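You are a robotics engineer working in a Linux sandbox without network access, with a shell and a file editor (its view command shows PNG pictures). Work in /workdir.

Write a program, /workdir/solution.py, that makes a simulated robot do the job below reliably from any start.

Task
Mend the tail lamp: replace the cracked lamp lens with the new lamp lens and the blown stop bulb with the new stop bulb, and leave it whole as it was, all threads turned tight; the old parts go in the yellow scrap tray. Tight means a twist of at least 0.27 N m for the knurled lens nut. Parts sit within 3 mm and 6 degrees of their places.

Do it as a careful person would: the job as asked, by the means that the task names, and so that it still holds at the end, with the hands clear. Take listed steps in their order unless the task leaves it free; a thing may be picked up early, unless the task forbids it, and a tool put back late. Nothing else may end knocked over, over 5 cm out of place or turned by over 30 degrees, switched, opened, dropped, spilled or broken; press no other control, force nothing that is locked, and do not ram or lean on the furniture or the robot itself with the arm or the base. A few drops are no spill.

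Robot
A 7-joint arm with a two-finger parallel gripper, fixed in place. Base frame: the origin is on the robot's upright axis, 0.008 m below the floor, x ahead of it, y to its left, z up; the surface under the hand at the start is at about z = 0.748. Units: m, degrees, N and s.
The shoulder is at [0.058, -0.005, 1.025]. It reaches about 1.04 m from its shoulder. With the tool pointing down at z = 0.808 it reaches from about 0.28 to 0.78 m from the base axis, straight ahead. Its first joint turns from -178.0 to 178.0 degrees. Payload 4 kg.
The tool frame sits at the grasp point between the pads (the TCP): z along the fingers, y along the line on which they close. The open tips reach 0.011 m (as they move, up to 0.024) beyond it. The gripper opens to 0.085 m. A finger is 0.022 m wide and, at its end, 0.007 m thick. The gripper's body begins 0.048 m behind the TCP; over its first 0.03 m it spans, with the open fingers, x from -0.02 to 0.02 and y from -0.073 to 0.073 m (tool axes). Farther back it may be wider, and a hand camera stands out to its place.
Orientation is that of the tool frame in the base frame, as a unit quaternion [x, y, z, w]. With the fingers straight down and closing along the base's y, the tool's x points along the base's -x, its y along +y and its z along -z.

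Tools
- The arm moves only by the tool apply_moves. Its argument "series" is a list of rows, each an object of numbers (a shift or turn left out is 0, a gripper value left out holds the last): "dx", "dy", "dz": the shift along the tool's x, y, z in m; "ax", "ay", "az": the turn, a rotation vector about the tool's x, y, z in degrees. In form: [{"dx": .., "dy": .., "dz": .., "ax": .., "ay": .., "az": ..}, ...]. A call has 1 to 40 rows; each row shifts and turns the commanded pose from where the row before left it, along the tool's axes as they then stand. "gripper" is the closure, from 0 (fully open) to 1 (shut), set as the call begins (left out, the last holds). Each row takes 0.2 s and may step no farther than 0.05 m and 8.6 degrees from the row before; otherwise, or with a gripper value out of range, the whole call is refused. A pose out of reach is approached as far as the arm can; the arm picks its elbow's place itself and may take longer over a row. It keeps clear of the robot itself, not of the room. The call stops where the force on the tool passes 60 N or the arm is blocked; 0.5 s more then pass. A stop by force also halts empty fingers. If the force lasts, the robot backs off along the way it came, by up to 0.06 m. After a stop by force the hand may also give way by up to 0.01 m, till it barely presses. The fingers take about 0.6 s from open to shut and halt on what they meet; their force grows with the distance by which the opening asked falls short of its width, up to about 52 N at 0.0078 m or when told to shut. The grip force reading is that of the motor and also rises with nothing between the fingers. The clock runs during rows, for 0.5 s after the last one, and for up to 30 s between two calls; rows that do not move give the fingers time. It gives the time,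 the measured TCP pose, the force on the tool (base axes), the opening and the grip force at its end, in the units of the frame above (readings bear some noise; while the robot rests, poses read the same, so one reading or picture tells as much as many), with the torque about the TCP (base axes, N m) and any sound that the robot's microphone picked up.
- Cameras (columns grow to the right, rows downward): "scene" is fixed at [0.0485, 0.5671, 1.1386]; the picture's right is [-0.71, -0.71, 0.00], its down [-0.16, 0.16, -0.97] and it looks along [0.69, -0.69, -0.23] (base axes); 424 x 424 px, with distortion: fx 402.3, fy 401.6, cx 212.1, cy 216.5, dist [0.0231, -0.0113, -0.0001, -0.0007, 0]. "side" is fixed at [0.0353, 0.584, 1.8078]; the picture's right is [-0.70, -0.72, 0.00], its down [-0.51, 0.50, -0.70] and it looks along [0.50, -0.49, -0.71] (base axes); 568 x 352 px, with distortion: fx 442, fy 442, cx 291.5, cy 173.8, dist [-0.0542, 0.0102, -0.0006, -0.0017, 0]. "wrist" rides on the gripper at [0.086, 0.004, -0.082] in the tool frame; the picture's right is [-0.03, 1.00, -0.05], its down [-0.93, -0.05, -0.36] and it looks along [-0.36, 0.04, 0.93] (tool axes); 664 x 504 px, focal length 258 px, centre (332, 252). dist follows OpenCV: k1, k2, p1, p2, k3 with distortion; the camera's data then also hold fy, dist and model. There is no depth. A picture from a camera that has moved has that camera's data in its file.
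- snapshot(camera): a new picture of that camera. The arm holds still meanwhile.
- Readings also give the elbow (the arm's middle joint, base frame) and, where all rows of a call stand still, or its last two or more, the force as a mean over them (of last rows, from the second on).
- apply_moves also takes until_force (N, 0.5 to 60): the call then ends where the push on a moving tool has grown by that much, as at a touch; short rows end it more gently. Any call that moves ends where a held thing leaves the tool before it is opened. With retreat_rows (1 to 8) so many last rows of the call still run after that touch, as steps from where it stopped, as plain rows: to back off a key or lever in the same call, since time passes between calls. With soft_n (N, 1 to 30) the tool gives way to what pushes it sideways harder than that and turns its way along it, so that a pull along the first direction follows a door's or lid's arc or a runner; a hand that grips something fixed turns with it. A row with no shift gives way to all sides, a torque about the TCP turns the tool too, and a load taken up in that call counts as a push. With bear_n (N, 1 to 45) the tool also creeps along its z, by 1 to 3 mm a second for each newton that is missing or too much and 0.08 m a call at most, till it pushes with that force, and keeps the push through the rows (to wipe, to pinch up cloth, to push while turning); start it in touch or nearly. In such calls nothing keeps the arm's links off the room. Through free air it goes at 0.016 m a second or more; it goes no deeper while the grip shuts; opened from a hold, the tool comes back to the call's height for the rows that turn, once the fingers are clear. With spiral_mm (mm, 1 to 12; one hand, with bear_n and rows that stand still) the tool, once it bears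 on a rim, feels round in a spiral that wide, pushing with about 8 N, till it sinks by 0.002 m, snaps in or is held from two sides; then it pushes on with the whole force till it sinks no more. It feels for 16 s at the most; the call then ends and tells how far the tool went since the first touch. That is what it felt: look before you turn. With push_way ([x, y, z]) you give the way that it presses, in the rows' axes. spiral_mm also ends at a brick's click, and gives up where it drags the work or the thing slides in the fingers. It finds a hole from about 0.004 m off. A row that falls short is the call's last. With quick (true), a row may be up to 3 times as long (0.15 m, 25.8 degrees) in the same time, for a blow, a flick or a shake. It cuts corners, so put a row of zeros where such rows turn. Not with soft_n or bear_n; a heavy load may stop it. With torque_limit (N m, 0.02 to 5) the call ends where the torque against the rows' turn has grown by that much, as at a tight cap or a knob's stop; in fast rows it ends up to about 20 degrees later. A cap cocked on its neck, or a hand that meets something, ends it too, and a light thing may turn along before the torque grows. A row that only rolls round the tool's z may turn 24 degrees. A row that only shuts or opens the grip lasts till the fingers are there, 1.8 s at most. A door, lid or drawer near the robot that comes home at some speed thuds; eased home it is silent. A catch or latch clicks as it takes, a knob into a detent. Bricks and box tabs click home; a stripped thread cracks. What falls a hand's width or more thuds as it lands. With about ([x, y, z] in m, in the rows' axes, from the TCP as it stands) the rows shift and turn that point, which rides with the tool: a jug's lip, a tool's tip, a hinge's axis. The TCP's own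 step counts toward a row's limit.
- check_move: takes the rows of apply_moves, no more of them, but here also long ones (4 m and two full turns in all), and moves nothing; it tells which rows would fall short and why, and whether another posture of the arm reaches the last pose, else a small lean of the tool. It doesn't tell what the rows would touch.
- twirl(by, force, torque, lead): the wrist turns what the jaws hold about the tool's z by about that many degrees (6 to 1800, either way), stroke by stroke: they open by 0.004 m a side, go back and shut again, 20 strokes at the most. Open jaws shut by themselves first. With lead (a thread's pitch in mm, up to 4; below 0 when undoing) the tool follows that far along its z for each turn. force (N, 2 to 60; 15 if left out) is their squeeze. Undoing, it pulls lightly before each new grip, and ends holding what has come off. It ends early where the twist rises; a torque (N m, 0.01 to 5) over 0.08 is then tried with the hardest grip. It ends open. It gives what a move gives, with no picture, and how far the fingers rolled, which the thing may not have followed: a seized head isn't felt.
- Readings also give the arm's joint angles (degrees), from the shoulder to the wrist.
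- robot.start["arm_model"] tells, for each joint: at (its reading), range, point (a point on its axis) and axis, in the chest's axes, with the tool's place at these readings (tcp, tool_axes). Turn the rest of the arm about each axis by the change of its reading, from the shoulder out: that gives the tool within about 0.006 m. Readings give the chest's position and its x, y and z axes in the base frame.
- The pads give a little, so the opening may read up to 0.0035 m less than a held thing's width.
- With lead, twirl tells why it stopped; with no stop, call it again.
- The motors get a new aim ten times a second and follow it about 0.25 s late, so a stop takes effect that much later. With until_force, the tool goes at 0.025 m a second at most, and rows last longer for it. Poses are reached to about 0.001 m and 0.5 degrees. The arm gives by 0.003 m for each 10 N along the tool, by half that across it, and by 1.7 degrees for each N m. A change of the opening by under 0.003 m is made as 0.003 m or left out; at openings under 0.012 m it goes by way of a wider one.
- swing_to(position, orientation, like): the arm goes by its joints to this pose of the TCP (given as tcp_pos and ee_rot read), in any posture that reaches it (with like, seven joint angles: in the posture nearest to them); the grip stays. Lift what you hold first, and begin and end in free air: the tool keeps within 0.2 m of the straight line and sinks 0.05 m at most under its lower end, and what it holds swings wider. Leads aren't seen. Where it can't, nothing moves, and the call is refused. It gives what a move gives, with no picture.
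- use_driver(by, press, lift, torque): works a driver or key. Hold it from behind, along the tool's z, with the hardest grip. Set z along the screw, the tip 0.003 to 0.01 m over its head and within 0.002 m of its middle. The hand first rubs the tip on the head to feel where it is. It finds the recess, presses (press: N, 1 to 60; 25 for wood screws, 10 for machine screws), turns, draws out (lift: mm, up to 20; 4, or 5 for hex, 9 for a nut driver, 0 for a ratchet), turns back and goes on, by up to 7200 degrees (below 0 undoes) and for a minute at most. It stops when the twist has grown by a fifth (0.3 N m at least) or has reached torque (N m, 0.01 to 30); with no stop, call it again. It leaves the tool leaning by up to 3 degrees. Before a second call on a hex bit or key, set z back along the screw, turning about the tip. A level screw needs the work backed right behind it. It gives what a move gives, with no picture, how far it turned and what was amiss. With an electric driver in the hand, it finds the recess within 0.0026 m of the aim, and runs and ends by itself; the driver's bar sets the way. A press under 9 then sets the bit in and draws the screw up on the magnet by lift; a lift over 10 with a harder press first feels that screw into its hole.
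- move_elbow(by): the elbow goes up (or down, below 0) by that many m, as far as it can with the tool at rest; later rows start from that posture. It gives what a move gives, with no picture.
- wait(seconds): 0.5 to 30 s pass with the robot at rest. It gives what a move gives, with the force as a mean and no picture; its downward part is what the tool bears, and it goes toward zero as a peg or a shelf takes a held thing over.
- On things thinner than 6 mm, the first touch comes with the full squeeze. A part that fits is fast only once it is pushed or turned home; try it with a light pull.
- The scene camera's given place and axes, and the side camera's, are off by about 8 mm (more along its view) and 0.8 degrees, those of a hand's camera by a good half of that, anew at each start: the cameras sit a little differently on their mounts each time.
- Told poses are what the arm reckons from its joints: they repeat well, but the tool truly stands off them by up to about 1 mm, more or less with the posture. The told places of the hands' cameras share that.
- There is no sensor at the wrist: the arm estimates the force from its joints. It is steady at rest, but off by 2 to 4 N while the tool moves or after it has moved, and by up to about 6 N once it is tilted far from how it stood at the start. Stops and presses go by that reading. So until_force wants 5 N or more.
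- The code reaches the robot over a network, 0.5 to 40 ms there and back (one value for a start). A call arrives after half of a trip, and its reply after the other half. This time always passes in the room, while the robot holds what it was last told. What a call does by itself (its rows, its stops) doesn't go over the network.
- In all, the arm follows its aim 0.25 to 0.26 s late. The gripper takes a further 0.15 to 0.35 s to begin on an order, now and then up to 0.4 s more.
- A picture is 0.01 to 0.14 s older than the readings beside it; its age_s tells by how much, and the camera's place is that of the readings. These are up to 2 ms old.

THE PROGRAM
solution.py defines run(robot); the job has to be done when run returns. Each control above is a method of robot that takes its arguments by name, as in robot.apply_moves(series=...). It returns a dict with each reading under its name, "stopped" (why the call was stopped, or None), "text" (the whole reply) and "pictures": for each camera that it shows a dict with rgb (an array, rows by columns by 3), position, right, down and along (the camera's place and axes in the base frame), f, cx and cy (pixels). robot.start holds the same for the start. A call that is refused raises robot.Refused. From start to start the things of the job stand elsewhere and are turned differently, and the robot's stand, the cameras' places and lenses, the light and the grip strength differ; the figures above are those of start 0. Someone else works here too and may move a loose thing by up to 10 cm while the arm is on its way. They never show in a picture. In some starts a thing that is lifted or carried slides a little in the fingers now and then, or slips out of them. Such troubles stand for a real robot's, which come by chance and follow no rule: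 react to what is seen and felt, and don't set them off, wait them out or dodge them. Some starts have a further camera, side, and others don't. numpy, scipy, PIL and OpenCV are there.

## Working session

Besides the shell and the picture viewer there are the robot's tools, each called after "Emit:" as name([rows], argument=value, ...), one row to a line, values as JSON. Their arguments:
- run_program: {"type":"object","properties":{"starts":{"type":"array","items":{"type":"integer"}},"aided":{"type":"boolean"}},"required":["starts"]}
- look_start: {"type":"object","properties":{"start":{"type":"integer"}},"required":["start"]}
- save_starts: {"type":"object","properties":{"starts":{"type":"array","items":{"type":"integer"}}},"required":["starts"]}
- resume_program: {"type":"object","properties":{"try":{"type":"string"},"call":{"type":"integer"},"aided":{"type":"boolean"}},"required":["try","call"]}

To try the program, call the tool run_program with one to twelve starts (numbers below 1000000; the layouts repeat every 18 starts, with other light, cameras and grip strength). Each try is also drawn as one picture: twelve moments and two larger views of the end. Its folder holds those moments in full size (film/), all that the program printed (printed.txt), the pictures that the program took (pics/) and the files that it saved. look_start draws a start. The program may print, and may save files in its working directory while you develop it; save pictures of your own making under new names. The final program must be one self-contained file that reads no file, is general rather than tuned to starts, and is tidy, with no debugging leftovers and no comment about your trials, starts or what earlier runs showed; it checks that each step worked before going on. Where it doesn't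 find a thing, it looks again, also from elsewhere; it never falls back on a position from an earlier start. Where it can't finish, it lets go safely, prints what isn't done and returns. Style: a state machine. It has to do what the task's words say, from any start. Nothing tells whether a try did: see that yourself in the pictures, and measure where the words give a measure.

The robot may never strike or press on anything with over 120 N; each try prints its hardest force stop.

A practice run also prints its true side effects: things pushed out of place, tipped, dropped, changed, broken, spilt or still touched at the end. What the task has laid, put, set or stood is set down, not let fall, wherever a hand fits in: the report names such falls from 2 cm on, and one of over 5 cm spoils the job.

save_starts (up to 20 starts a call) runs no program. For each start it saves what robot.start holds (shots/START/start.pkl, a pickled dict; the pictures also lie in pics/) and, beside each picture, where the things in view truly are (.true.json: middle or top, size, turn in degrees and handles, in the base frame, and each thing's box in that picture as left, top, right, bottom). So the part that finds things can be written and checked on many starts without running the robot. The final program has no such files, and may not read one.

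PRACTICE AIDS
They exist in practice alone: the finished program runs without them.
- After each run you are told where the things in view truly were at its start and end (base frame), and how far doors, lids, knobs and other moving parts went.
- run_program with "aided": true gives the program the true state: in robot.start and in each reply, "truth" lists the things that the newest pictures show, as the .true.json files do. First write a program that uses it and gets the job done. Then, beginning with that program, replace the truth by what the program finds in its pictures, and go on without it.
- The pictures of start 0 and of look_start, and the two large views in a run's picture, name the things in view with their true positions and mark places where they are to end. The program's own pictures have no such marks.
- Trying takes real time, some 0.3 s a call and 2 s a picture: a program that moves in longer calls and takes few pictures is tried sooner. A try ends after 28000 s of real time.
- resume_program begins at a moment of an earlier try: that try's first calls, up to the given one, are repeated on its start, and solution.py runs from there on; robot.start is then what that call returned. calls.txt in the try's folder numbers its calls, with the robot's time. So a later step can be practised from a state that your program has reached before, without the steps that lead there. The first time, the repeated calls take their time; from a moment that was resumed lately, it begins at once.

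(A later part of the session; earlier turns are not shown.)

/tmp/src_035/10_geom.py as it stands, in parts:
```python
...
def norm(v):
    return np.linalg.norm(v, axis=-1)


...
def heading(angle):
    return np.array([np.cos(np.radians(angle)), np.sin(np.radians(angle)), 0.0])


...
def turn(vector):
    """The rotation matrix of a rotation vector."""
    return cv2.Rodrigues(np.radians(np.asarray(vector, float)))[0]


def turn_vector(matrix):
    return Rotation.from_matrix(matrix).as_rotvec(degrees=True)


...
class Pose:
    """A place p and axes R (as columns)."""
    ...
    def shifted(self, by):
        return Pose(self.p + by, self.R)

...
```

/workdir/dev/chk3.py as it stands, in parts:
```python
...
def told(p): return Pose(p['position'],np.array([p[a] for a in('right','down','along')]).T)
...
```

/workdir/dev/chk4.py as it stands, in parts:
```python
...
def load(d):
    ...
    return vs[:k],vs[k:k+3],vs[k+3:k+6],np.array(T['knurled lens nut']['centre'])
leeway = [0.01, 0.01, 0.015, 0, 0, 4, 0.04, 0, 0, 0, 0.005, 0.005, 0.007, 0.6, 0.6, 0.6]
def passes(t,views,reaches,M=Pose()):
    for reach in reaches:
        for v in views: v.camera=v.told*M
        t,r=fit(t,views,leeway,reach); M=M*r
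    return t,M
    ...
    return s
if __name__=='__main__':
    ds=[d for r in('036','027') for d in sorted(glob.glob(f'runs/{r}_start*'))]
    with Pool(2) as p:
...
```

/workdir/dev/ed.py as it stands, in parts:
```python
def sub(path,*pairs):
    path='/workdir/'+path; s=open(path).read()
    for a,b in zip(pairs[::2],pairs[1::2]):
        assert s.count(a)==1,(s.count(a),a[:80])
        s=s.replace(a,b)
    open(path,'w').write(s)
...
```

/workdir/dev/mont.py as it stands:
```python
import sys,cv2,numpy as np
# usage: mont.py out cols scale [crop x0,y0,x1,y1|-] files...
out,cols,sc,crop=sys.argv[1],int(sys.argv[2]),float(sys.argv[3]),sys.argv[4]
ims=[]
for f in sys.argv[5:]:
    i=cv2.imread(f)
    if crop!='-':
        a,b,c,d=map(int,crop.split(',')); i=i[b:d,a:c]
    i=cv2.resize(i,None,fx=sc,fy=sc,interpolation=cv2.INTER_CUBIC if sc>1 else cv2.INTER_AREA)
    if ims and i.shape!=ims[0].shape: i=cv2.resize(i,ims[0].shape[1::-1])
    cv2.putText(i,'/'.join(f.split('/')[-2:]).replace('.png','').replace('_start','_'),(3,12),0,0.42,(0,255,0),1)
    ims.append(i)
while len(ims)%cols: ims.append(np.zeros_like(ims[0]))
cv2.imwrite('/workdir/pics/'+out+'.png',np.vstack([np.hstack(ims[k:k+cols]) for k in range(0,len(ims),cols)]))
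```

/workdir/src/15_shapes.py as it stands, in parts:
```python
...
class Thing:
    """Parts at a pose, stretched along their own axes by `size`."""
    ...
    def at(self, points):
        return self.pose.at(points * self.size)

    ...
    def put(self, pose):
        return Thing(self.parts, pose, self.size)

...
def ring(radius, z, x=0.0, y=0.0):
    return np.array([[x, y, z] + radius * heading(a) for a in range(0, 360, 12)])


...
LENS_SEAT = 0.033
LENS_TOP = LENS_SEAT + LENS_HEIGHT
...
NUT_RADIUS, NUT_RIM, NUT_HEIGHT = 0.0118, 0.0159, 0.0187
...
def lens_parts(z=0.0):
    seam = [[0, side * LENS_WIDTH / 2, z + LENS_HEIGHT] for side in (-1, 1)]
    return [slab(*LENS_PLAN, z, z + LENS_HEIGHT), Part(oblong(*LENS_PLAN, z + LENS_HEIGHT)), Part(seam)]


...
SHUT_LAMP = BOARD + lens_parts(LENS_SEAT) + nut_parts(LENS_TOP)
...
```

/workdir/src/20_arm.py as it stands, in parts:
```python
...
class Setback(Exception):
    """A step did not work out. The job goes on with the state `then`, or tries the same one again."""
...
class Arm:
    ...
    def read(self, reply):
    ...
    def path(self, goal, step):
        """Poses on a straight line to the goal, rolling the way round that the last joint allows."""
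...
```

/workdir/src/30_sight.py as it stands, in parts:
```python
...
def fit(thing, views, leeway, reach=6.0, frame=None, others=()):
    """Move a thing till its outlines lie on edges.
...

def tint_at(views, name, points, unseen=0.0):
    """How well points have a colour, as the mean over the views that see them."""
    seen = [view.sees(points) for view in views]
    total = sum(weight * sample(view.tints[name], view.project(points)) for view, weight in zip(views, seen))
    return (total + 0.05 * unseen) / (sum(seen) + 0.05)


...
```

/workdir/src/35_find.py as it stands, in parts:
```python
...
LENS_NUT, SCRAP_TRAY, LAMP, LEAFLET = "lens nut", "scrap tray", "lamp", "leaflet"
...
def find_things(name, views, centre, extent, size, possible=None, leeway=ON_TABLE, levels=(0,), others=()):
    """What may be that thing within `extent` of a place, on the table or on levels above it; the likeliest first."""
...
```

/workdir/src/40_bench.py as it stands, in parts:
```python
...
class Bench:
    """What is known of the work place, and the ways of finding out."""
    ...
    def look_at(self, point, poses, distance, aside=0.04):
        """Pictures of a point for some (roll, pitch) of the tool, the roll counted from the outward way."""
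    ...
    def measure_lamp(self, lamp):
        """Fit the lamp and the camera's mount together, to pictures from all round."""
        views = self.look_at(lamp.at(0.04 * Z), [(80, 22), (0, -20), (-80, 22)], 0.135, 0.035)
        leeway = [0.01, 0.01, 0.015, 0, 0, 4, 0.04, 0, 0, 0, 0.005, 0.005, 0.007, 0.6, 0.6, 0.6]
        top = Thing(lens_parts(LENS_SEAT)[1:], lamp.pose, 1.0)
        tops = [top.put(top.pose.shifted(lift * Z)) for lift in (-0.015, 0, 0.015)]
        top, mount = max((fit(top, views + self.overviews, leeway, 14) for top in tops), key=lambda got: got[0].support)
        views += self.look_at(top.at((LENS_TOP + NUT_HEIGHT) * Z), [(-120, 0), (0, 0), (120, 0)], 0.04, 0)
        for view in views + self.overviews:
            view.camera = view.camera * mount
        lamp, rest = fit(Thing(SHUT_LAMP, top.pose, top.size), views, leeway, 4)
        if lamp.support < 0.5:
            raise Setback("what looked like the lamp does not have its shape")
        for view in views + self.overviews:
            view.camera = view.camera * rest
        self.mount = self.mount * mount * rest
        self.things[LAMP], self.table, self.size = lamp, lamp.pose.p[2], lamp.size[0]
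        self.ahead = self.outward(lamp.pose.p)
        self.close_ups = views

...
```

```bash
cd /workdir && cat > dev/chk5.py <<'EOF'
import sys,time; sys.path.insert(0,'dev')
from chk4 import *
def one(d):
    ov,views,close,nut=load(d); rng=np.random.default_rng(int(d.split('start')[1]))
    err=lambda l:norm(l.at(Z*(LENS_TOP+NUT_HEIGHT/2))-nut)*1000
    def first():
        for v in ov: v.camera=v.told
        f=find_things(LAMP,ov,np.array([*nut[:2],0.745]),0.1,1.0,leeway=[0.01,0.01,0.01,0,0,8])
        return f and Thing(lens_parts(LENS_SEAT)[1:],f[0].pose,1.0)
    t=first(); t=t.put(Pose(nut-Z*(LENS_TOP+NUT_HEIGHT/2),t.pose.R))
    t,M=passes(t,views+ov,(24,8)); l,M=passes(Thing(SHUT_LAMP,t.pose,t.size),views+close,(4,4),M)
    true=[v.told*M for v in ov+views+close]; out=[]
    for k in range(2):
        E=Pose(rng.normal(0,[.006,.006,.008]),turn(rng.normal(0,0.55,3)))
        for v,c in zip(ov+views+close,true): v.told=c*E
        top=first()
        if not top: out.append(f'{d[5:]} none'); continue
        s=f'{d[5:]} ref {err(l):.1f}/{l.support:.2f} E {norm(E.p[:2])*1000:.0f} first {err(top):.0f}'
        side=[0*X]+[0.009*heading(a) for a in(0,120,240)]
        for name,shifts,reach in(('A',[z*Z for z in(-.015,0,.015)],14),('B',[z*Z for z in np.linspace(-.024,.024,7)],24),('C',[z*Z+o for z in(-.02,-.007,.007,.02) for o in side[1:]],20)):
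            c=time.process_time()
            got=[passes(top.put(top.pose.shifted(o)),views+ov,(reach,)) for o in shifts]
            b=max(got,key=lambda g:g[0].support)
            s+=f' |{name} {err(b[0]):.0f}/{b[0].support:.2f} n{sum(err(g[0])<3.5 for g in got)} {time.process_time()-c:.0f}s'
        out.append(s)
    return out
if __name__=='__main__':
    ds=[d for r in('036','027') for d in sorted(glob.glob(f'runs/{r}_start*'))]
    with Pool(2) as p:
        for s in p.imap(one,ds): print(*s,sep='\n',flush=True)
EOF
OMP_NUM_THREADS=1 timeout 570 python3 dev/chk5.py | cut -c1-150
```

```text
036_start2000 ref 1.7/0.66 E 10 first 8 |A 1/0.67 n2 0s |B 2/0.67 n5 1s |C 1/0.67 n3 2s
036_start2000 ref 1.7/0.66 E 9 first 13 |A 14/0.59 n0 0s |B 14/0.59 n0 1s |C 2/0.67 n2 2s
036_start2001 ref 3.2/0.75 E 7 first 4 |A 2/0.72 n1 0s |B 2/0.72 n3 1s |C 2/0.72 n3 2s
036_start2001 ref 3.2/0.75 E 10 first 1 |A 2/0.72 n2 0s |B 2/0.72 n4 1s |C 2/0.72 n3 2s
036_start2002 ref 0.7/0.73 E 8 first 12 |A 1/0.73 n1 0s |B 1/0.73 n7 1s |C 1/0.73 n7 2s
036_start2002 ref 0.7/0.73 E 5 first 8 |A 1/0.73 n3 0s |B 1/0.73 n7 1s |C 1/0.73 n8 2s
036_start2003 ref 0.8/0.82 E 2 first 13 |A 1/0.80 n2 0s |B 1/0.80 n3 1s |C 1/0.80 n2 2s
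036_start2003 ref 0.8/0.82 E 10 first 10 |A 1/0.81 n1 0s |B 1/0.81 n3 1s |C 1/0.81 n3 2s
036_start2004 ref 0.2/0.78 E 5 first 6 |A 0/0.74 n2 1s |B 0/0.74 n5 2s |C 0/0.74 n4 3s
036_start2004 ref 0.2/0.78 E 10 first 19 |A 16/0.57 n0 1s |B 15/0.57 n0 2s |C 12/0.57 n0 3s
036_start2005 ref 1.0/0.83 E 8 first 8 |A 1/0.78 n1 0s |B 1/0.78 n3 1s |C 1/0.78 n3 2s
036_start2005 ref 1.0/0.83 E 3 first 11 |A 1/0.78 n2 1s |B 1/0.78 n4 1s |C 1/0.78 n5 3s
036_start2006 ref 0.2/0.80 E 7 first 18 |A 14/0.59 n0 1s |B 19/0.62 n0 2s |C 19/0.62 n0 2s
036_start2006 ref 0.2/0.80 E 10 first 16 |A 12/0.59 n0 1s |B 11/0.59 n0 1s |C 0/0.79 n2 3s
036_start2007 ref 0.8/0.77 E 7 first 12 |A 1/0.77 n3 1s |B 1/0.77 n6 2s |C 1/0.77 n7 3s
036_start2007 ref 0.8/0.77 E 8 first 14 |A 1/0.77 n1 1s |B 1/0.77 n4 2s |C 1/0.77 n4 2s
036_start2008 ref 0.5/0.72 E 6 first 20 |A 1/0.69 n1 1s |B 1/0.69 n4 2s |C 1/0.69 n4 2s
036_start2008 ref 0.5/0.72 E 7 first 6 |A 1/0.69 n2 1s |B 1/0.69 n5 2s |C 1/0.69 n6 3s
036_start2009 ref 0.4/0.75 E 13 first 15 |A 0/0.73 n1 1s |B 0/0.73 n2 1s |C 0/0.73 n2 2s
036_start2009 ref 0.4/0.75 E 3 first 19 |A 0/0.73 n1 1s |B 0/0.73 n4 1s |C 0/0.73 n5 2s
036_start2010 ref 1.5/0.78 E 6 first 7 |A 1/0.77 n2 1s |B 1/0.77 n5 2s |C 1/0.77 n6 3s
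036_start2010 ref 1.5/0.78 E 13 first 17 |A 17/0.56 n0 0s |B 13/0.62 n0 2s |C 13/0.63 n0 3s
036_start2011 ref 1.1/0.78 E 6 first 13 |A 1/0.75 n1 1s |B 1/0.75 n2 2s |C 1/0.75 n3 3s
036_start2011 ref 1.1/0.78 E 6 first 12 |A 1/0.75 n1 1s |B 1/0.75 n4 2s |C 1/0.75 n3 3s
027_start65 ref 1.6/0.73 E 7 first 18 |A 23/0.58 n0 1s |B 1/0.76 n1 2s |C 1/0.76 n1 2s
027_start65 ref 1.6/0.73 E 1 first 8 |A 1/0.76 n2 0s |B 1/0.76 n5 1s |C 1/0.76 n5 2s
027_start66 ref 0.3/0.72 E 5 first 3 |A 1/0.71 n2 0s |B 1/0.71 n4 1s |C 1/0.71 n5 2s
027_start66 ref 0.3/0.72 E 7 first 6 |A 1/0.71 n1 1s |B 1/0.71 n3 1s |C 1/0.71 n6 2s
027_start67 ref 1.1/0.77 E 3 first 6 |A 1/0.77 n2 0s |B 1/0.77 n5 1s |C 1/0.77 n5 2s
027_start67 ref 1.1/0.77 E 5 first 9 |A 1/0.77 n2 0s |B 1/0.77 n5 1s |C 1/0.77 n6 2s
027_start68 ref 0.4/0.77 E 12 first 18 |A 19/0.54 n0 1s |B 13/0.61 n0 1s |C 1/0.76 n1 2s
027_start68 ref 0.4/0.77 E 2 first 14 |A 1/0.76 n2 0s |B 1/0.76 n4 1s |C 1/0.76 n6 2s
027_start69 ref 0.9/0.79 E 5 first 12 |A 26/0.63 n0 0s |B 1/0.78 n2 1s |C 1/0.78 n1 2s
027_start69 ref 0.9/0.79 E 7 first 8 |A 1/0.78 n2 0s |B 1/0.78 n4 1s |C 1/0.79 n5 2s
027_start70 ref 2.7/0.80 E 6 first 15 |A 2/0.77 n2 0s |B 2/0.77 n4 1s |C 2/0.77 n6 2s
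027_start70 ref 2.7/0.80 E 3 first 9 |A 2/0.77 n2 0s |B 2/0.77 n5 1s |C 2/0.77 n6 2s
027_start71 ref 0.4/0.80 E 3 first 4 |A 0/0.77 n2 0s |B 0/0.77 n4 1s |C 0/0.77 n5 2s
027_start71 ref 0.4/0.80 E 9 first 10 |A 0/0.76 n1 0s |B 0/0.76 n3 1s |C 0/0.76 n4 2s
027_start72 ref 1.1/0.77 E 6 first 16 |A 14/0.58 n0 0s |B 1/0.76 n1 1s |C 1/0.77 n1 2s
027_start72 ref 1.1/0.77 E 9 first 8 |A 1/0.77 n2 1s |B 1/0.77 n4 1s |C 1/0.77 n4 2s
027_start73 ref 1.1/0.82 E 8 first 10 |A 1/0.79 n1 0s |B 1/0.79 n2 1s |C 1/0.79 n4 2s
027_start73 ref 1.1/0.82 E 7 first 11 |A 1/0.79 n1 0s |B 1/0.79 n3 1s |C 1/0.79 n3 2s
027_start74 ref 0.9/0.78 E 2 first 10 |A 1/0.75 n2 0s |B 1/0.75 n4 1s |C 1/0.75 n4 2s
027_start74 ref 0.9/0.78 E 1 first 15 |A 1/0.75 n1 0s |B 1/0.75 n3 1s |C 1/0.75 n3 2s
027_start75 ref 1.8/0.80 E 7 first 8 |A 2/0.75 n2 0s |B 2/0.75 n4 1s |C 2/0.75 n5 2s
027_start75 ref 1.8/0.80 E 7 first 17 |A 24/0.59 n0 0s |B 13/0.59 n0 1s |C 6/0.61 n0 2s
027_start76 ref 1.2/0.82 E 11 first 15 |A 21/0.64 n0 0s |B 1/0.79 n2 1s |C 1/0.79 n1 2s
027_start76 ref 1.2/0.82 E 9 first 17 |A 14/0.62 n0 0s |B 1/0.79 n1 1s |C 1/0.79 n1 2s
```

```bash
cd /workdir && python3 - <<'EOF'
s=open('dev/chk5.py').read()
a=s.index("        side=[0*X]"); b=s.index("        out.append(s)\n")
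s=s[:a]+'''        side=[0*X]+[0.011*heading(a) for a in range(0,360,60)]
        Rc=ov[len(ov)//2].told.R
        for name,k,reach in(('D',0,20),('E',1,14),('F',1,20)):
            c=time.process_time()
            got=[passes(top.put(top.pose.shifted(o+z*Z)),views+ov,(reach,),Pose(k*o@Rc)) for o in side for z in np.linspace(-.024,.024,5)]
            b=max(got,key=lambda g:g[0].support)
            s+=f' |{name} {err(b[0]):.0f}/{b[0].support:.2f} n{sum(err(g[0])<3.5 for g in got)} {time.process_time()-c:.0f}s'
'''+s[b:]
open('dev/chk6.py','w').write(s)
EOF
OMP_NUM_THREADS=1 timeout 1500 python3 dev/chk6.py > /tmp/chk6.txt; cut -c10-150 /tmp/chk6.txt
```

```text
2000 ref 1.7/0.66 E 10 first 8 |D 1/0.67 n12 7s |E 1/0.67 n7 6s |F 1/0.67 n13 7s
2000 ref 1.7/0.66 E 9 first 13 |D 2/0.67 n6 7s |E 2/0.67 n6 6s |F 2/0.67 n7 7s
2001 ref 3.2/0.75 E 7 first 4 |D 2/0.72 n5 8s |E 2/0.72 n2 8s |F 2/0.72 n3 8s
2001 ref 3.2/0.75 E 10 first 1 |D 2/0.72 n7 7s |E 2/0.72 n6 7s |F 2/0.72 n7 8s
2002 ref 0.7/0.73 E 8 first 12 |D 1/0.73 n19 7s |E 1/0.73 n6 7s |F 1/0.73 n9 7s
2002 ref 0.7/0.73 E 5 first 8 |D 1/0.73 n17 7s |E 1/0.73 n9 6s |F 1/0.73 n10 7s
2003 ref 0.8/0.82 E 2 first 13 |D 1/0.80 n7 7s |E 1/0.80 n4 6s |F 1/0.80 n4 7s
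2003 ref 0.8/0.82 E 10 first 10 |D 1/0.81 n9 7s |E 1/0.81 n5 7s |F 1/0.81 n7 8s
2004 ref 0.2/0.78 E 5 first 6 |D 0/0.74 n10 8s |E 0/0.74 n5 7s |F 0/0.74 n9 8s
2004 ref 0.2/0.78 E 10 first 19 |D 0/0.74 n1 8s |E 0/0.75 n3 7s |F 0/0.74 n4 8s
2005 ref 1.0/0.83 E 8 first 8 |D 1/0.78 n7 7s |E 1/0.78 n7 6s |F 1/0.78 n8 7s
2005 ref 1.0/0.83 E 3 first 11 |D 1/0.78 n7 7s |E 1/0.78 n7 6s |F 1/0.78 n8 7s
2006 ref 0.2/0.80 E 7 first 18 |D 0/0.80 n1 8s |E 0/0.80 n3 7s |F 0/0.80 n4 7s
2006 ref 0.2/0.80 E 10 first 16 |D 0/0.79 n5 8s |E 0/0.79 n4 7s |F 0/0.79 n5 8s
2007 ref 0.8/0.77 E 7 first 12 |D 1/0.77 n18 7s |E 1/0.77 n11 6s |F 1/0.77 n17 7s
2007 ref 0.8/0.77 E 8 first 14 |D 1/0.77 n10 7s |E 1/0.77 n10 6s |F 1/0.77 n11 7s
2008 ref 0.5/0.72 E 6 first 20 |D 1/0.69 n8 8s |E 1/0.69 n4 7s |F 1/0.69 n7 8s
2008 ref 0.5/0.72 E 7 first 6 |D 1/0.69 n10 8s |E 1/0.69 n8 7s |F 1/0.69 n10 7s
2009 ref 0.4/0.75 E 13 first 15 |D 0/0.73 n4 8s |E 0/0.73 n4 7s |F 0/0.73 n6 7s
2009 ref 0.4/0.75 E 3 first 19 |D 0/0.73 n15 7s |E 0/0.73 n13 6s |F 0/0.73 n16 7s
2010 ref 1.5/0.78 E 6 first 7 |D 1/0.77 n14 7s |E 1/0.77 n7 6s |F 1/0.77 n8 7s
2010 ref 1.5/0.78 E 13 first 17 |D 1/0.77 n3 7s |E 1/0.77 n2 6s |F 1/0.77 n2 7s
2011 ref 1.1/0.78 E 6 first 13 |D 1/0.75 n7 7s |E 1/0.75 n4 6s |F 1/0.75 n6 7s
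2011 ref 1.1/0.78 E 6 first 12 |D 1/0.75 n7 7s |E 1/0.75 n5 6s |F 1/0.75 n9 7s
65 ref 1.6/0.73 E 7 first 18 |D 1/0.76 n5 7s |E 1/0.76 n5 6s |F 1/0.76 n5 7s
65 ref 1.6/0.73 E 1 first 8 |D 1/0.76 n13 7s |E 1/0.76 n11 6s |F 1/0.76 n17 7s
66 ref 0.3/0.72 E 5 first 3 |D 1/0.71 n14 8s |E 1/0.71 n6 7s |F 1/0.71 n11 8s
66 ref 0.3/0.72 E 7 first 6 |D 1/0.71 n9 8s |E 1/0.71 n6 7s |F 1/0.71 n8 8s
67 ref 1.1/0.77 E 3 first 6 |D 1/0.77 n14 7s |E 1/0.77 n7 6s |F 1/0.77 n13 7s
67 ref 1.1/0.77 E 5 first 9 |D 1/0.77 n15 7s |E 1/0.77 n10 6s |F 1/0.77 n14 7s
68 ref 0.4/0.77 E 12 first 18 |D 1/0.76 n3 7s |E 1/0.76 n2 6s |F 1/0.76 n4 7s
68 ref 0.4/0.77 E 2 first 14 |D 1/0.76 n15 7s |E 1/0.76 n10 7s |F 1/0.76 n13 7s
69 ref 0.9/0.79 E 5 first 12 |D 1/0.78 n3 7s |E 1/0.78 n5 6s |F 1/0.78 n5 7s
69 ref 0.9/0.79 E 7 first 8 |D 1/0.79 n13 7s |E 1/0.79 n13 6s |F 1/0.79 n14 7s
70 ref 2.7/0.80 E 6 first 15 |D 2/0.77 n8 7s |E 2/0.77 n8 6s |F 2/0.77 n10 7s
70 ref 2.7/0.80 E 3 first 9 |D 2/0.77 n14 7s |E 2/0.77 n11 6s |F 2/0.77 n12 7s
71 ref 0.4/0.80 E 3 first 4 |D 0/0.77 n12 7s |E 0/0.77 n11 6s |F 0/0.77 n16 7s
71 ref 0.4/0.80 E 9 first 10 |D 0/0.77 n11 7s |E 0/0.76 n6 6s |F 0/0.76 n10 7s
72 ref 1.1/0.77 E 6 first 16 |D 1/0.77 n5 8s |E 1/0.77 n4 7s |F 1/0.77 n5 7s
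72 ref 1.1/0.77 E 9 first 8 |D 1/0.77 n11 8s |E 1/0.77 n8 7s |F 1/0.77 n10 8s
73 ref 1.1/0.82 E 8 first 10 |D 1/0.79 n9 7s |E 1/0.79 n6 6s |F 1/0.79 n8 7s
73 ref 1.1/0.82 E 7 first 11 |D 1/0.79 n8 7s |E 1/0.79 n7 6s |F 1/0.79 n7 7s
74 ref 0.9/0.78 E 2 first 10 |D 1/0.75 n12 7s |E 1/0.75 n8 6s |F 1/0.75 n10 6s
74 ref 0.9/0.78 E 1 first 15 |D 1/0.75 n11 6s |E 1/0.75 n4 5s |F 1/0.75 n6 6s
75 ref 1.8/0.80 E 7 first 8 |D 2/0.75 n12 6s |E 2/0.75 n10 6s |F 2/0.75 n10 6s
75 ref 1.8/0.80 E 7 first 17 |D 2/0.76 n2 7s |E 2/0.75 n3 5s |F 2/0.75 n3 7s
76 ref 1.2/0.82 E 11 first 15 |D 1/0.79 n2 7s |E 1/0.79 n4 6s |F 1/0.79 n5 7s
76 ref 1.2/0.82 E 9 first 17 |D 1/0.79 n1 7s |E 1/0.79 n3 6s |F 1/0.79 n3 7s
```

```bash
cd /workdir && cp -r src /tmp/src_036 && python3 - <<'EOF'
exec(open('dev/ed.py').read())
p='src/40_bench.py'
s=open(p).read()
a=s.index("        leeway = [0.01, 0.01, 0.015, 0, 0, 4, 0.04"); b=s.index("        self.things[LAMP], self.table, self.size = lamp")
s=s[:a]+'''        top, axes = Thing(lens_parts(LENS_SEAT)[1:], lamp.pose), views[1].told.R
        fits = [fit_with_mount(top.put(top.pose.shifted(aside + lift * Z)), self.mount * Pose(aside @ axes),
                               views + self.overviews, 20)
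                for aside in (0 * Z, *ring(0.011, 0)[::5]) for lift in np.linspace(-0.024, 0.024, 5)]
        top, mount = max(fits, key=lambda got: got[0].support)
        views += self.look_at(top.at((LENS_TOP + NUT_HEIGHT) * Z), [(-120, 0), (0, 0), (120, 0)], 0.04, 0)
        lamp = Thing(SHUT_LAMP, top.pose, top.size)
        for _ in range(3):
            lamp, mount = fit_with_mount(lamp, mount, views, 4)
        if lamp.support < 0.5:
            raise Setback("what looked like the lamp does not have its shape")
        for view in views + self.overviews:
            view.camera = view.told * mount
        self.mount = mount
'''+s[b:]
open(p,'w').write(s)
sub('src/30_sight.py','''def tint_at(views''','''def fit_with_mount(thing, mount, views, reach):
    """Fit a standing thing of unknown size, and with it the camera's mount, from a guess at both."""
    for view in views:
        view.camera = view.told * mount
    leeway = [0.01, 0.01, 0.015, 0, 0, 4, 0.04, 0, 0, 0, 0.005, 0.005, 0.007, 0.6, 0.6, 0.6]
    thing, rest = fit(thing, views, leeway, reach)
    return thing, mount * rest


def tint_at(views''')
EOF
sh dev/build.sh
cat > dev/chk7.py <<'EOF'
import sys; sys.path.insert(0,'dev')
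from chk4 import *
def one(d):
    ov,views,close,nut=load(d)
    b=Bench.__new__(Bench); b.mount=Pose(); b.overviews=ov; b.things={}; q=[views,close]
    b.look_at=lambda *a:list(q.pop(0)); b.outward=lambda p:0
    lamp=find_things(LAMP,ov,np.array([*nut[:2],0.745]),0.1,1.0,leeway=[0.01,0.01,0.01,0,0,8])[0]
    b.measure_lamp(lamp)
    return f"{d[5:]} {(b.lamp.at(Z*(LENS_TOP+NUT_HEIGHT/2))-nut)*1000} {b.lamp.support:.2f} axes {norm(turn_vector(views[1].told.R.T@ov[len(ov)//2].told.R)):.0f}"
if __name__=='__main__':
    with Pool(2) as p:
        for s in p.imap(one,sorted(glob.glob('runs/036_start*'))): print(s)
EOF
OMP_NUM_THREADS=1 python3 dev/chk7.py; ls runs/036_start2011/pics/*.png | xargs -n1 basename | tail -24 | tr '\n' ' '
```

```text
1620 solution.py
036_start2000 [ 0.2 -0.7  1.6] 0.66 axes 12
036_start2001 [-1.3 -0.1 -2.9] 0.75 axes 5
036_start2002 [ 0.1  0.7 -0.1] 0.73 axes 13
036_start2003 [-0.4  0.5 -0.5] 0.82 axes 8
036_start2004 [-0.2  0.1 -0.1] 0.78 axes 14
036_start2005 [ 0.6 -0.5  0.7] 0.83 axes 6
036_start2006 [-0.   0.1 -0.1] 0.80 axes 13
036_start2007 [0.1 0.8 0.2] 0.77 axes 11
036_start2008 [ 0.3 -0.4 -0.1] 0.72 axes 6
036_start2009 [-0.3  0.1  0.3] 0.76 axes 10
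036_start2010 [ 0.1 -1.1 -1. ] 0.78 axes 13
036_start2011 [-0.4 -0.9  0.3] 0.78 axes 7
311_wrist.png 323_wrist.png 327_wrist.png 335_wrist.png 337_wrist.png 339_wrist.png 342_wrist.png 346_wrist.png 350_wrist.png 356_wrist.png 369_wrist.png 373_wrist.png 377_wrist.png 382_wrist.png 386_wrist.png 390_wrist.png 394_wrist.png 398_wrist.png 403_wrist.png 411_wrist.png 415_wrist.png 484_wrist.png 486_wrist.png 488_wrist.png 
```

```bash
cd /workdir && P=runs/036_start2011/pics; python3 dev/mont.py chk 4 1.0 170,120,490,400 $P/342_wrist.png $P/346_wrist.png $P/350_wrist.png $P/356_wrist.png $P/369_wrist.png $P/373_wrist.png $P/377_wrist.png $P/382_wrist.png $P/390_wrist.png $P/403_wrist.png $P/411_wrist.png $P/415_wrist.png; sed -n '/^class Handler/,/def put_aside/p' src/50_handle.py
```

```text
class Handler:
    """Picks things up, keeps an eye on them in the hand, and sets them down."""

    def __init__(self, robot):
        self.arm = Arm(robot)
        self.bench = Bench(robot, self.arm)
        self.held = self.taken_from = None  # the load's name, and its pose when it was gripped

    def grasp_cost(self, name, grasp):
        points = self.arm.within_reach(grasp.tool).at(hand_skin(grasp.opening))
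        return (grasp.demerit + self.bench.cost(grasp.tool, grasp.opening, [name]) + self.bench.clutter(points)
                + 0.005 * abs(self.arm.posture(grasp.tool)[6]))

    def best_grasp(self, name, grasps):
        return min(grasps, key=lambda grasp: self.grasp_cost(name, grasp))

    def tool_for(self, goal):
        return goal * self.bench.load.pose.inverse()

    def placing_cost(self, goal):
        tool = self.tool_for(goal)
        return self.bench.cost(tool, round(self.arm.opening + 0.012, 3)) + 0.005 * abs(self.arm.posture(tool)[6])

    def placing_lean(self, goal):
        return norm(self.arm.lean_needed(self.tool_for(goal)))

    def hover(self, grasp, height):
        self.arm.grip(grasp.opening)
        self.bench.travel(grasp.tool.shifted(height * Z))

    def close_on(self, name, thing, grasp, force=None):
        """Come down over a thing and grip it."""
        arm = self.arm
        tool = arm.within_reach(grasp.tool)
        arm.settle(tool.at_height(arm.pose.p[2]))
        if arm.move(tool, 0.005, until_force=8) and arm.pose.p[2] > tool.p[2] + 0.003:
            arm.rise(0.03)
            raise Setback(f"the fingers met something above the {name}")
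        if not arm.stopped:
            arm.settle(tool)
        arm.take(grasp.width, force)
        middle = thing.pose.p if thing.parts is BULB and grasp.width < 0.03 else thing.centre()
        off_centre = arm.pose.local([*middle[:2], thing.points()[:, 2].max() - 0.012])[1]
        self.held, self.taken_from = name, thing.pose
        self.bench.load = thing.put((arm.pose.inverse() * thing.pose).shifted(-off_centre * Y))
        self.bench.things.pop(name, None)

    def pick(self, name, grasp):
        """Take up a loose thing, after a last look from just above it."""
        bench = self.bench
        place = bench.things[name].centre()
        self.hover(grasp, 0.06)
        if not bench.confirm(name, [bench.look()]):
            raise Setback(f"the {name} is no longer where it was")
        thing = bench.things[name]
        self.close_on(name, thing, grasp._replace(tool=grasp.tool.shifted(thing.centre() - place)))
        self.arm.rise(0.04, 0.01)
        if not self.check_hold(bench.look()):
            raise Setback(f"the {name} does not sit in the fingers as it should")

    def check_hold(self, view):
        """See how the load sits in the fingers now; tells whether it is still well held."""
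        load = self.bench.carried()
        seen = find_in_hand(load, view, self.arm.pose)
        self.bench.load = seen.put(self.arm.pose.inverse() * seen.pose)
        return seen.support > 0.25 and norm(seen.centre() - load.centre()) < 0.01

    def part_with_load(self):
        """The load is no longer the hand's; it will be looked for where it was last."""
        if self.held:
            self.bench.things[self.held] = self.bench.carried()
            self.bench.strays.add(self.held)
        self.held = self.bench.load = None

    def release(self):
        arm = self.arm
        arm.grip(arm.opening + 0.012)
        self.part_with_load()
        arm.go(arm.pose.shifted(-0.045 * arm.pose.z), 0.012)

    def put_back(self):
        """Lower the load onto whatever is under it, and let go."""
        self.arm.touch_down(self.arm.pose.p[2] + self.bench.table - self.bench.carried().points()[:, 2].min(), 0.01)
        self.release()

    def set_down(self, goal):
        """Lower the load until it rests at that pose, and let go."""
        arm = self.arm
        tool = arm.within_reach(self.tool_for(goal))
        arm.go(tool.shifted(0.035 * Z), 0.025)
        if not arm.touch_down(tool.p[2], 0.013):
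            arm.rise(0.05)
            raise Setback(f"something is in the way under the {self.held}")
        self.release()

    def put_aside(self, rests, room):
```

View /workdir/pics/chk.png

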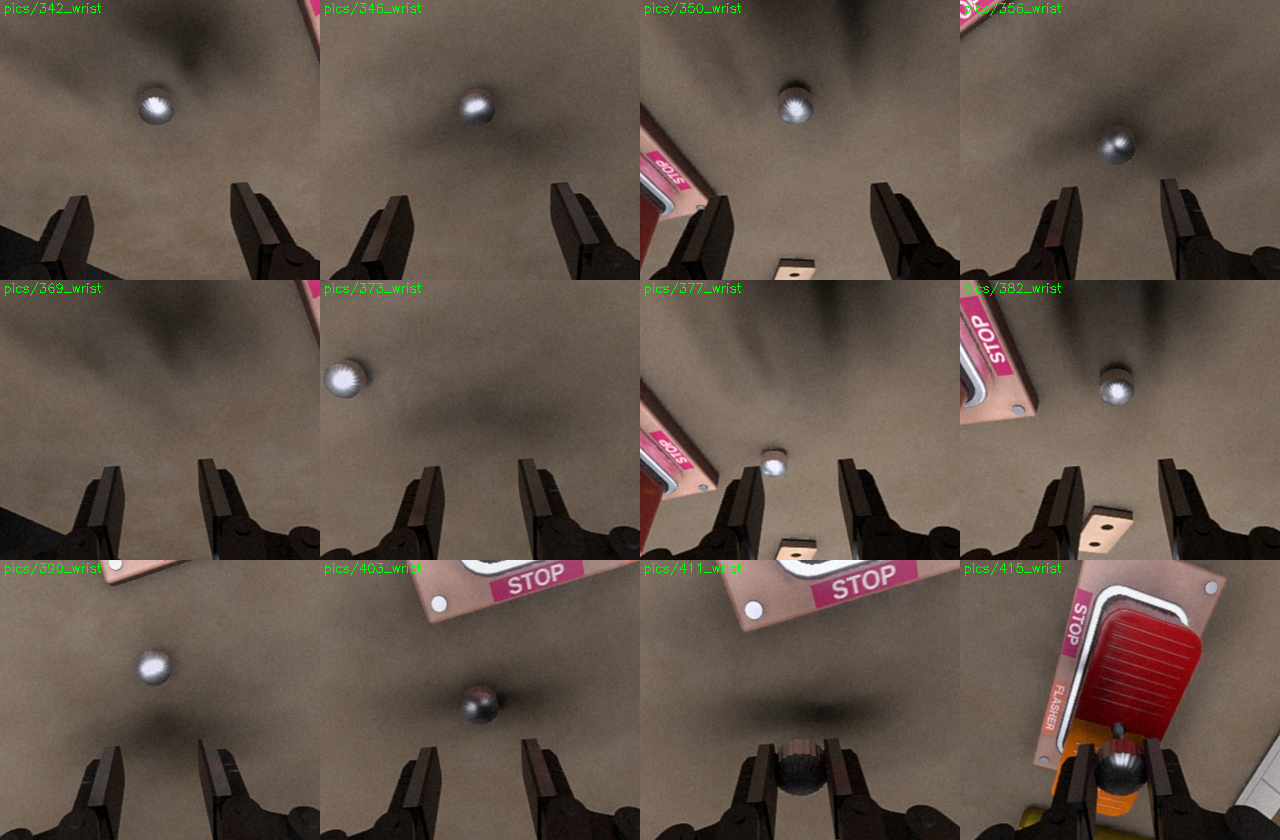

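Emit:
run_program(starts=[2000,2012,2013,2014,2015,2016,2017,2018,2019,2020,2021,2022])

```text
start 2000: the program ran to its end; ended at 649 s after 366 calls; force stops 0; side effects: none; picture: runs/039_start2000/film.png
truly, at the start (base frame, m): new lamp lens middle [0.391, 0.265, 0.768], turned -51.0 degrees; new stop bulb middle [0.659, 0.249, 0.753], turned -26.0 degrees; knurled lens nut middle [0.561, 0.457, 0.833], turned -41.0 degrees; cracked lamp lens middle [0.561, 0.457, 0.799], turned -41.0 degrees; yellow scrap tray top [0.771, 0.28, 0.748], turned -57.0 degrees
truly, at the end (base frame, m): new lamp lens middle [0.561, 0.457, 0.799], turned -41.0 degrees; new stop bulb middle [0.536, 0.479, 0.8], turned -54.0 degrees; knurled lens nut middle [0.561, 0.457, 0.833], turned -62.0 degrees; cracked lamp lens middle [0.736, 0.275, 0.772], turned -57.0 degrees; blown stop bulb middle [0.762, 0.202, 0.766], turned 115.0 degrees; yellow scrap tray top [0.77, 0.279, 0.748], turned -57.0 degrees; yellow scrap tray middle [0.77, 0.279, 0.76], turned -57.0 degrees; bulb holder block middle [0.366, 0.537, 0.749], turned -88.0 degrees

start 2012: the program ran to its end; ended at 841 s after 495 calls; force stops 0; side effects: none; picture: runs/039_start2012/film.png
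truly, at the start (base frame, m): new lamp lens middle [0.46, 0.601, 0.76], turned 120.0 degrees; new stop bulb middle [0.442, 0.431, 0.744], turned -134.0 degrees; knurled lens nut middle [0.582, 0.426, 0.828], turned -38.0 degrees; cracked lamp lens middle [0.582, 0.426, 0.793], turned -38.0 degrees; yellow scrap tray top [0.789, 0.276, 0.738], turned -28.0 degrees; bulb holder block middle [0.341, 0.532, 0.74], turned -9.0 degrees
truly, at the end (base frame, m): new lamp lens middle [0.583, 0.426, 0.793], turned -38.0 degrees; new stop bulb middle [0.555, 0.448, 0.793], turned 116.0 degrees; knurled lens nut middle [0.582, 0.426, 0.828], turned 90.0 degrees; cracked lamp lens middle [0.787, 0.276, 0.764], turned -178.0 degrees; blown stop bulb middle [0.814, 0.217, 0.758], turned -96.0 degrees; yellow scrap tray top [0.789, 0.276, 0.738], turned -28.0 degrees; yellow scrap tray middle [0.789, 0.276, 0.749], turned -28.0 degrees; bulb holder block middle [0.341, 0.532, 0.74], turned -9.0 degrees
lift_old_lens: it slipped out of the fingers
fetch_nut: the fingers closed to 0.0177 m on a thing 0.0240 m wide

start 2013: the program ran to its end; ended at 615 s after 358 calls; force stops 0; side effects: none; picture: runs/039_start2013/film.png
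truly, at the start (base frame, m): new lamp lens middle [0.728, 0.375, 0.758], turned 139.0 degrees; new stop bulb middle [0.69, 0.236, 0.743], turned 58.0 degrees; knurled lens nut middle [0.666, 0.02, 0.827], turned -80.0 degrees; cracked lamp lens middle [0.666, 0.02, 0.791], turned -80.0 degrees; yellow scrap tray top [0.75, -0.214, 0.737], turned -81.0 degrees; yellow scrap tray middle [0.75, -0.214, 0.748], turned -81.0 degrees
truly, at the end (base frame, m): new lamp lens middle [0.666, 0.021, 0.791], turned -80.0 degrees; new stop bulb middle [0.66, 0.055, 0.792], turned 62.0 degrees; knurled lens nut middle [0.666, 0.02, 0.827], turned -32.0 degrees; cracked lamp lens middle [0.751, -0.199, 0.762], turned 129.0 degrees; blown stop bulb middle [0.723, -0.279, 0.756], turned 169.0 degrees; yellow scrap tray top [0.751, -0.214, 0.737], turned -81.0 degrees; yellow scrap tray middle [0.751, -0.214, 0.748], turned -81.0 degrees; bulb holder block middle [0.561, 0.18, 0.739], turned -108.0 degrees

start 2014: the program ran to its end; ended at 675 s after 377 calls; force stops 0; side effects: none; picture: runs/039_start2014/film.png
truly, at the start (base frame, m): new lamp lens middle [0.007, 0.795, 0.774], turned 63.0 degrees; new stop bulb middle [0.207, 0.664, 0.759], turned 20.0 degrees; knurled lens nut middle [0.317, 0.597, 0.84], turned -30.0 degrees; cracked lamp lens middle [0.317, 0.597, 0.806], turned -30.0 degrees; yellow scrap tray top [0.557, 0.477, 0.752], turned -34.0 degrees; bulb holder block middle [0.087, 0.623, 0.755], turned -152.0 degrees
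truly, at the end (base frame, m): new lamp lens middle [0.317, 0.597, 0.806], turned -30.0 degrees; new stop bulb middle [0.287, 0.614, 0.806], turned 135.0 degrees; knurled lens nut middle [0.317, 0.597, 0.84], turned 32.0 degrees; cracked lamp lens middle [0.519, 0.502, 0.777], turned -123.0 degrees; blown stop bulb middle [0.569, 0.415, 0.771], turned -154.0 degrees; yellow scrap tray top [0.557, 0.477, 0.752], turned -34.0 degrees; yellow scrap tray middle [0.557, 0.477, 0.762], turned -34.0 degrees; bulb holder block middle [0.087, 0.623, 0.755], turned -152.0 degrees

start 2015: the program ran to its end; ended at 725 s after 432 calls; force stops 0; side effects: none; picture: runs/039_start2015/film.png
truly, at the start (base frame, m): new lamp lens middle [0.66, 0.406, 0.758], turned -59.0 degrees; new stop bulb middle [0.526, 0.35, 0.743], turned -36.0 degrees; knurled lens nut middle [0.652, 0.271, 0.826], turned -59.0 degrees; cracked lamp lens middle [0.652, 0.271, 0.791], turned -59.0 degrees; yellow scrap tray top [0.797, 0.062, 0.736], turned -75.0 degrees
truly, at the end (base frame, m): new lamp lens middle [0.652, 0.27, 0.791], turned -59.0 degrees; new stop bulb middle [0.634, 0.301, 0.791], turned 95.0 degrees; knurled lens nut middle [0.652, 0.271, 0.826], turned 22.0 degrees; cracked lamp lens middle [0.78, 0.072, 0.762], turned 105.0 degrees; blown stop bulb middle [0.834, 0.134, 0.756], turned -165.0 degrees; yellow scrap tray top [0.797, 0.062, 0.736], turned -75.0 degrees; yellow scrap tray middle [0.797, 0.062, 0.748], turned -75.0 degrees; bulb holder block middle [0.441, 0.432, 0.738], turned -52.0 degrees
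fetch_nut: the lens nut is no longer where it was

start 2016: the program ran to its end; ended at 612 s after 353 calls; force stops 0; side effects: none; picture: runs/039_start2016/film.png
truly, at the start (base frame, m): new lamp lens middle [0.73, 0.198, 0.773], turned 142.0 degrees; new stop bulb middle [0.535, 0.001, 0.759], turned -139.0 degrees; knurled lens nut middle [0.713, -0.002, 0.84], turned -76.0 degrees; cracked lamp lens middle [0.713, -0.002, 0.806], turned -76.0 degrees; yellow scrap tray top [0.796, -0.263, 0.753], turned -80.0 degrees
truly, at the end (base frame, m): new lamp lens middle [0.714, -0.002, 0.806], turned -76.0 degrees; new stop bulb middle [0.705, 0.031, 0.806], turned 65.0 degrees; knurled lens nut middle [0.713, -0.002, 0.84], turned 124.0 degrees; cracked lamp lens middle [0.794, -0.248, 0.778], turned 131.0 degrees; blown stop bulb middle [0.763, -0.304, 0.772], turned -156.0 degrees; yellow scrap tray top [0.796, -0.263, 0.753], turned -80.0 degrees; yellow scrap tray middle [0.796, -0.263, 0.764], turned -80.0 degrees

start 2017: the program ran to its end; ended at 660 s after 374 calls; force stops 0; side effects: none; picture: runs/039_start2017/film.png
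truly, at the start (base frame, m): new lamp lens middle [0.835, 0.233, 0.771], turned 38.0 degrees; new stop bulb middle [0.712, 0.046, 0.757], turned 91.0 degrees; knurled lens nut middle [0.659, -0.078, 0.837], turned -87.0 degrees; cracked lamp lens middle [0.659, -0.078, 0.803], turned -87.0 degrees; yellow scrap tray top [0.687, -0.323, 0.751], turned -95.0 degrees
truly, at the end (base frame, m): new lamp lens middle [0.66, -0.077, 0.803], turned -87.0 degrees; new stop bulb middle [0.657, -0.044, 0.803], turned 54.0 degrees; knurled lens nut middle [0.659, -0.078, 0.836], turned 27.0 degrees; cracked lamp lens middle [0.688, -0.337, 0.776], turned 144.0 degrees; blown stop bulb middle [0.723, -0.267, 0.77], turned 117.0 degrees; yellow scrap tray top [0.687, -0.323, 0.751], turned -95.0 degrees; yellow scrap tray middle [0.687, -0.323, 0.763], turned -95.0 degrees; leaflet middle [0.916, -0.183, 0.871], turned -85.0 degrees; bulb holder block middle [0.54, 0.179, 0.753], turned -87.0 degrees

start 2018: the program ran to its end; ended at 680 s after 375 calls; force stops 0; side effects: none; picture: runs/039_start2018/film.png
truly, at the start (base frame, m): new lamp lens middle [0.391, 0.265, 0.768], turned -51.0 degrees; new stop bulb middle [0.653, 0.247, 0.753], turned -27.0 degrees; knurled lens nut middle [0.561, 0.457, 0.833], turned -41.0 degrees; cracked lamp lens middle [0.561, 0.457, 0.799], turned -41.0 degrees; yellow scrap tray top [0.771, 0.28, 0.748], turned -57.0 degrees; bulb holder block middle [0.366, 0.537, 0.749], turned -88.0 degrees
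truly, at the end (base frame, m): new lamp lens middle [0.561, 0.458, 0.799], turned -41.0 degrees; new stop bulb middle [0.536, 0.479, 0.8], turned -56.0 degrees; knurled lens nut middle [0.561, 0.457, 0.833], turned -153.0 degrees; cracked lamp lens middle [0.738, 0.276, 0.772], turned 123.0 degrees; blown stop bulb middle [0.827, 0.231, 0.766], turned 163.0 degrees; yellow scrap tray top [0.772, 0.28, 0.748], turned -57.0 degrees; bulb holder block middle [0.366, 0.537, 0.749], turned -88.0 degrees; yellow scrap tray middle [0.772, 0.28, 0.76], turned -57.0 degrees

start 2019: the program ran to its end; ended at 593 s after 332 calls; force stops 0; side effects: none; picture: runs/039_start2019/film.png
truly, at the start (base frame, m): new lamp lens middle [0.811, 0.03, 0.755], turned -90.0 degrees; new stop bulb middle [0.546, -0.018, 0.74], turned 70.0 degrees; knurled lens nut middle [0.679, -0.151, 0.821], turned -104.0 degrees; cracked lamp lens middle [0.679, -0.151, 0.787], turned -104.0 degrees; yellow scrap tray top [0.618, -0.407, 0.735], turned -89.0 degrees; bulb holder block middle [0.655, 0.041, 0.754], turned -80.0 degrees
truly, at the end (base frame, m): new lamp lens middle [0.679, -0.15, 0.787], turned -104.0 degrees; new stop bulb middle [0.687, -0.118, 0.787], turned 55.0 degrees; knurled lens nut middle [0.679, -0.151, 0.821], turned -88.0 degrees; cracked lamp lens middle [0.618, -0.393, 0.759], turned 151.0 degrees; blown stop bulb middle [0.588, -0.467, 0.754], turned 107.0 degrees; yellow scrap tray top [0.618, -0.407, 0.735], turned -89.0 degrees; yellow scrap tray middle [0.618, -0.407, 0.747], turned -89.0 degrees; bulb holder block middle [0.655, 0.041, 0.754], turned -80.0 degrees

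start 2020: the program ran to its end; ended at 718 s after 418 calls; force stops 0; side effects: none; picture: runs/039_start2020/film.png
truly, at the start (base frame, m): new lamp lens middle [0.751, 0.141, 0.775], turned -122.0 degrees; new stop bulb middle [0.595, -0.133, 0.76], turned -86.0 degrees; knurled lens nut middle [0.723, -0.072, 0.842], turned -78.0 degrees; cracked lamp lens middle [0.723, -0.072, 0.807], turned -78.0 degrees; yellow scrap tray top [0.779, -0.333, 0.753], turned -91.0 degrees; bulb holder block middle [0.598, 0.196, 0.755], turned -28.0 degrees
truly, at the end (base frame, m): new lamp lens middle [0.723, -0.071, 0.807], turned -78.0 degrees; new stop bulb middle [0.716, -0.038, 0.808], turned 63.0 degrees; knurled lens nut middle [0.723, -0.072, 0.842], turned -42.0 degrees; cracked lamp lens middle [0.781, -0.319, 0.778], turned 149.0 degrees; blown stop bulb middle [0.742, -0.365, 0.772], turned 71.0 degrees; yellow scrap tray top [0.78, -0.333, 0.753], turned -91.0 degrees; yellow scrap tray middle [0.78, -0.333, 0.763], turned -91.0 degrees

start 2021: the program ran to its end; ended at 692 s after 424 calls; force stops 0; side effects: none; picture: runs/039_start2021/film.png
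truly, at the start (base frame, m): new lamp lens middle [0.418, 0.59, 0.767], turned 162.0 degrees; new stop bulb middle [0.585, 0.48, 0.752], turned -10.0 degrees; knurled lens nut middle [0.622, 0.306, 0.835], turned -52.0 degrees; cracked lamp lens middle [0.622, 0.306, 0.8], turned -52.0 degrees; yellow scrap tray top [0.796, 0.099, 0.745], turned -38.0 degrees; bulb holder block middle [0.449, 0.431, 0.747], turned 130.0 degrees
truly, at the end (base frame, m): new lamp lens middle [0.622, 0.307, 0.8], turned -51.0 degrees; new stop bulb middle [0.6, 0.333, 0.8], turned 94.0 degrees; knurled lens nut middle [0.622, 0.306, 0.835], turned 68.0 degrees; cracked lamp lens middle [0.776, 0.097, 0.771], turned 171.0 degrees; blown stop bulb middle [0.768, 0.166, 0.765], turned -90.0 degrees; yellow scrap tray top [0.797, 0.1, 0.745], turned -39.0 degrees; yellow scrap tray middle [0.797, 0.1, 0.757], turned -39.0 degrees; bulb holder block middle [0.449, 0.431, 0.747], turned 130.0 degrees
fetch_nut: the lens nut is no longer where it was

start 2022: the program ran to its end; ended at 695 s after 393 calls; force stops 0; side effects: none; picture: runs/039_start2022/film.png
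truly, at the start (base frame, m): new lamp lens middle [0.706, 0.336, 0.761], turned -63.0 degrees; new stop bulb middle [0.574, 0.287, 0.746], turned -28.0 degrees; knurled lens nut middle [0.674, 0.226, 0.83], turned -52.0 degrees; cracked lamp lens middle [0.674, 0.226, 0.795], turned -52.0 degrees; yellow scrap tray top [0.866, 0.021, 0.74], turned -47.0 degrees
truly, at the end (base frame, m): new lamp lens middle [0.674, 0.226, 0.795], turned -52.0 degrees; new stop bulb middle [0.653, 0.254, 0.795], turned 82.0 degrees; knurled lens nut middle [0.674, 0.226, 0.83], turned 79.0 degrees; cracked lamp lens middle [0.836, 0.014, 0.766], turned 134.0 degrees; blown stop bulb middle [0.838, 0.083, 0.75], turned -66.0 degrees; yellow scrap tray top [0.866, 0.021, 0.74], turned -47.0 degrees; yellow scrap tray middle [0.866, 0.021, 0.751], turned -47.0 degrees; bulb holder block middle [0.463, 0.411, 0.742], turned -101.0 degrees
```

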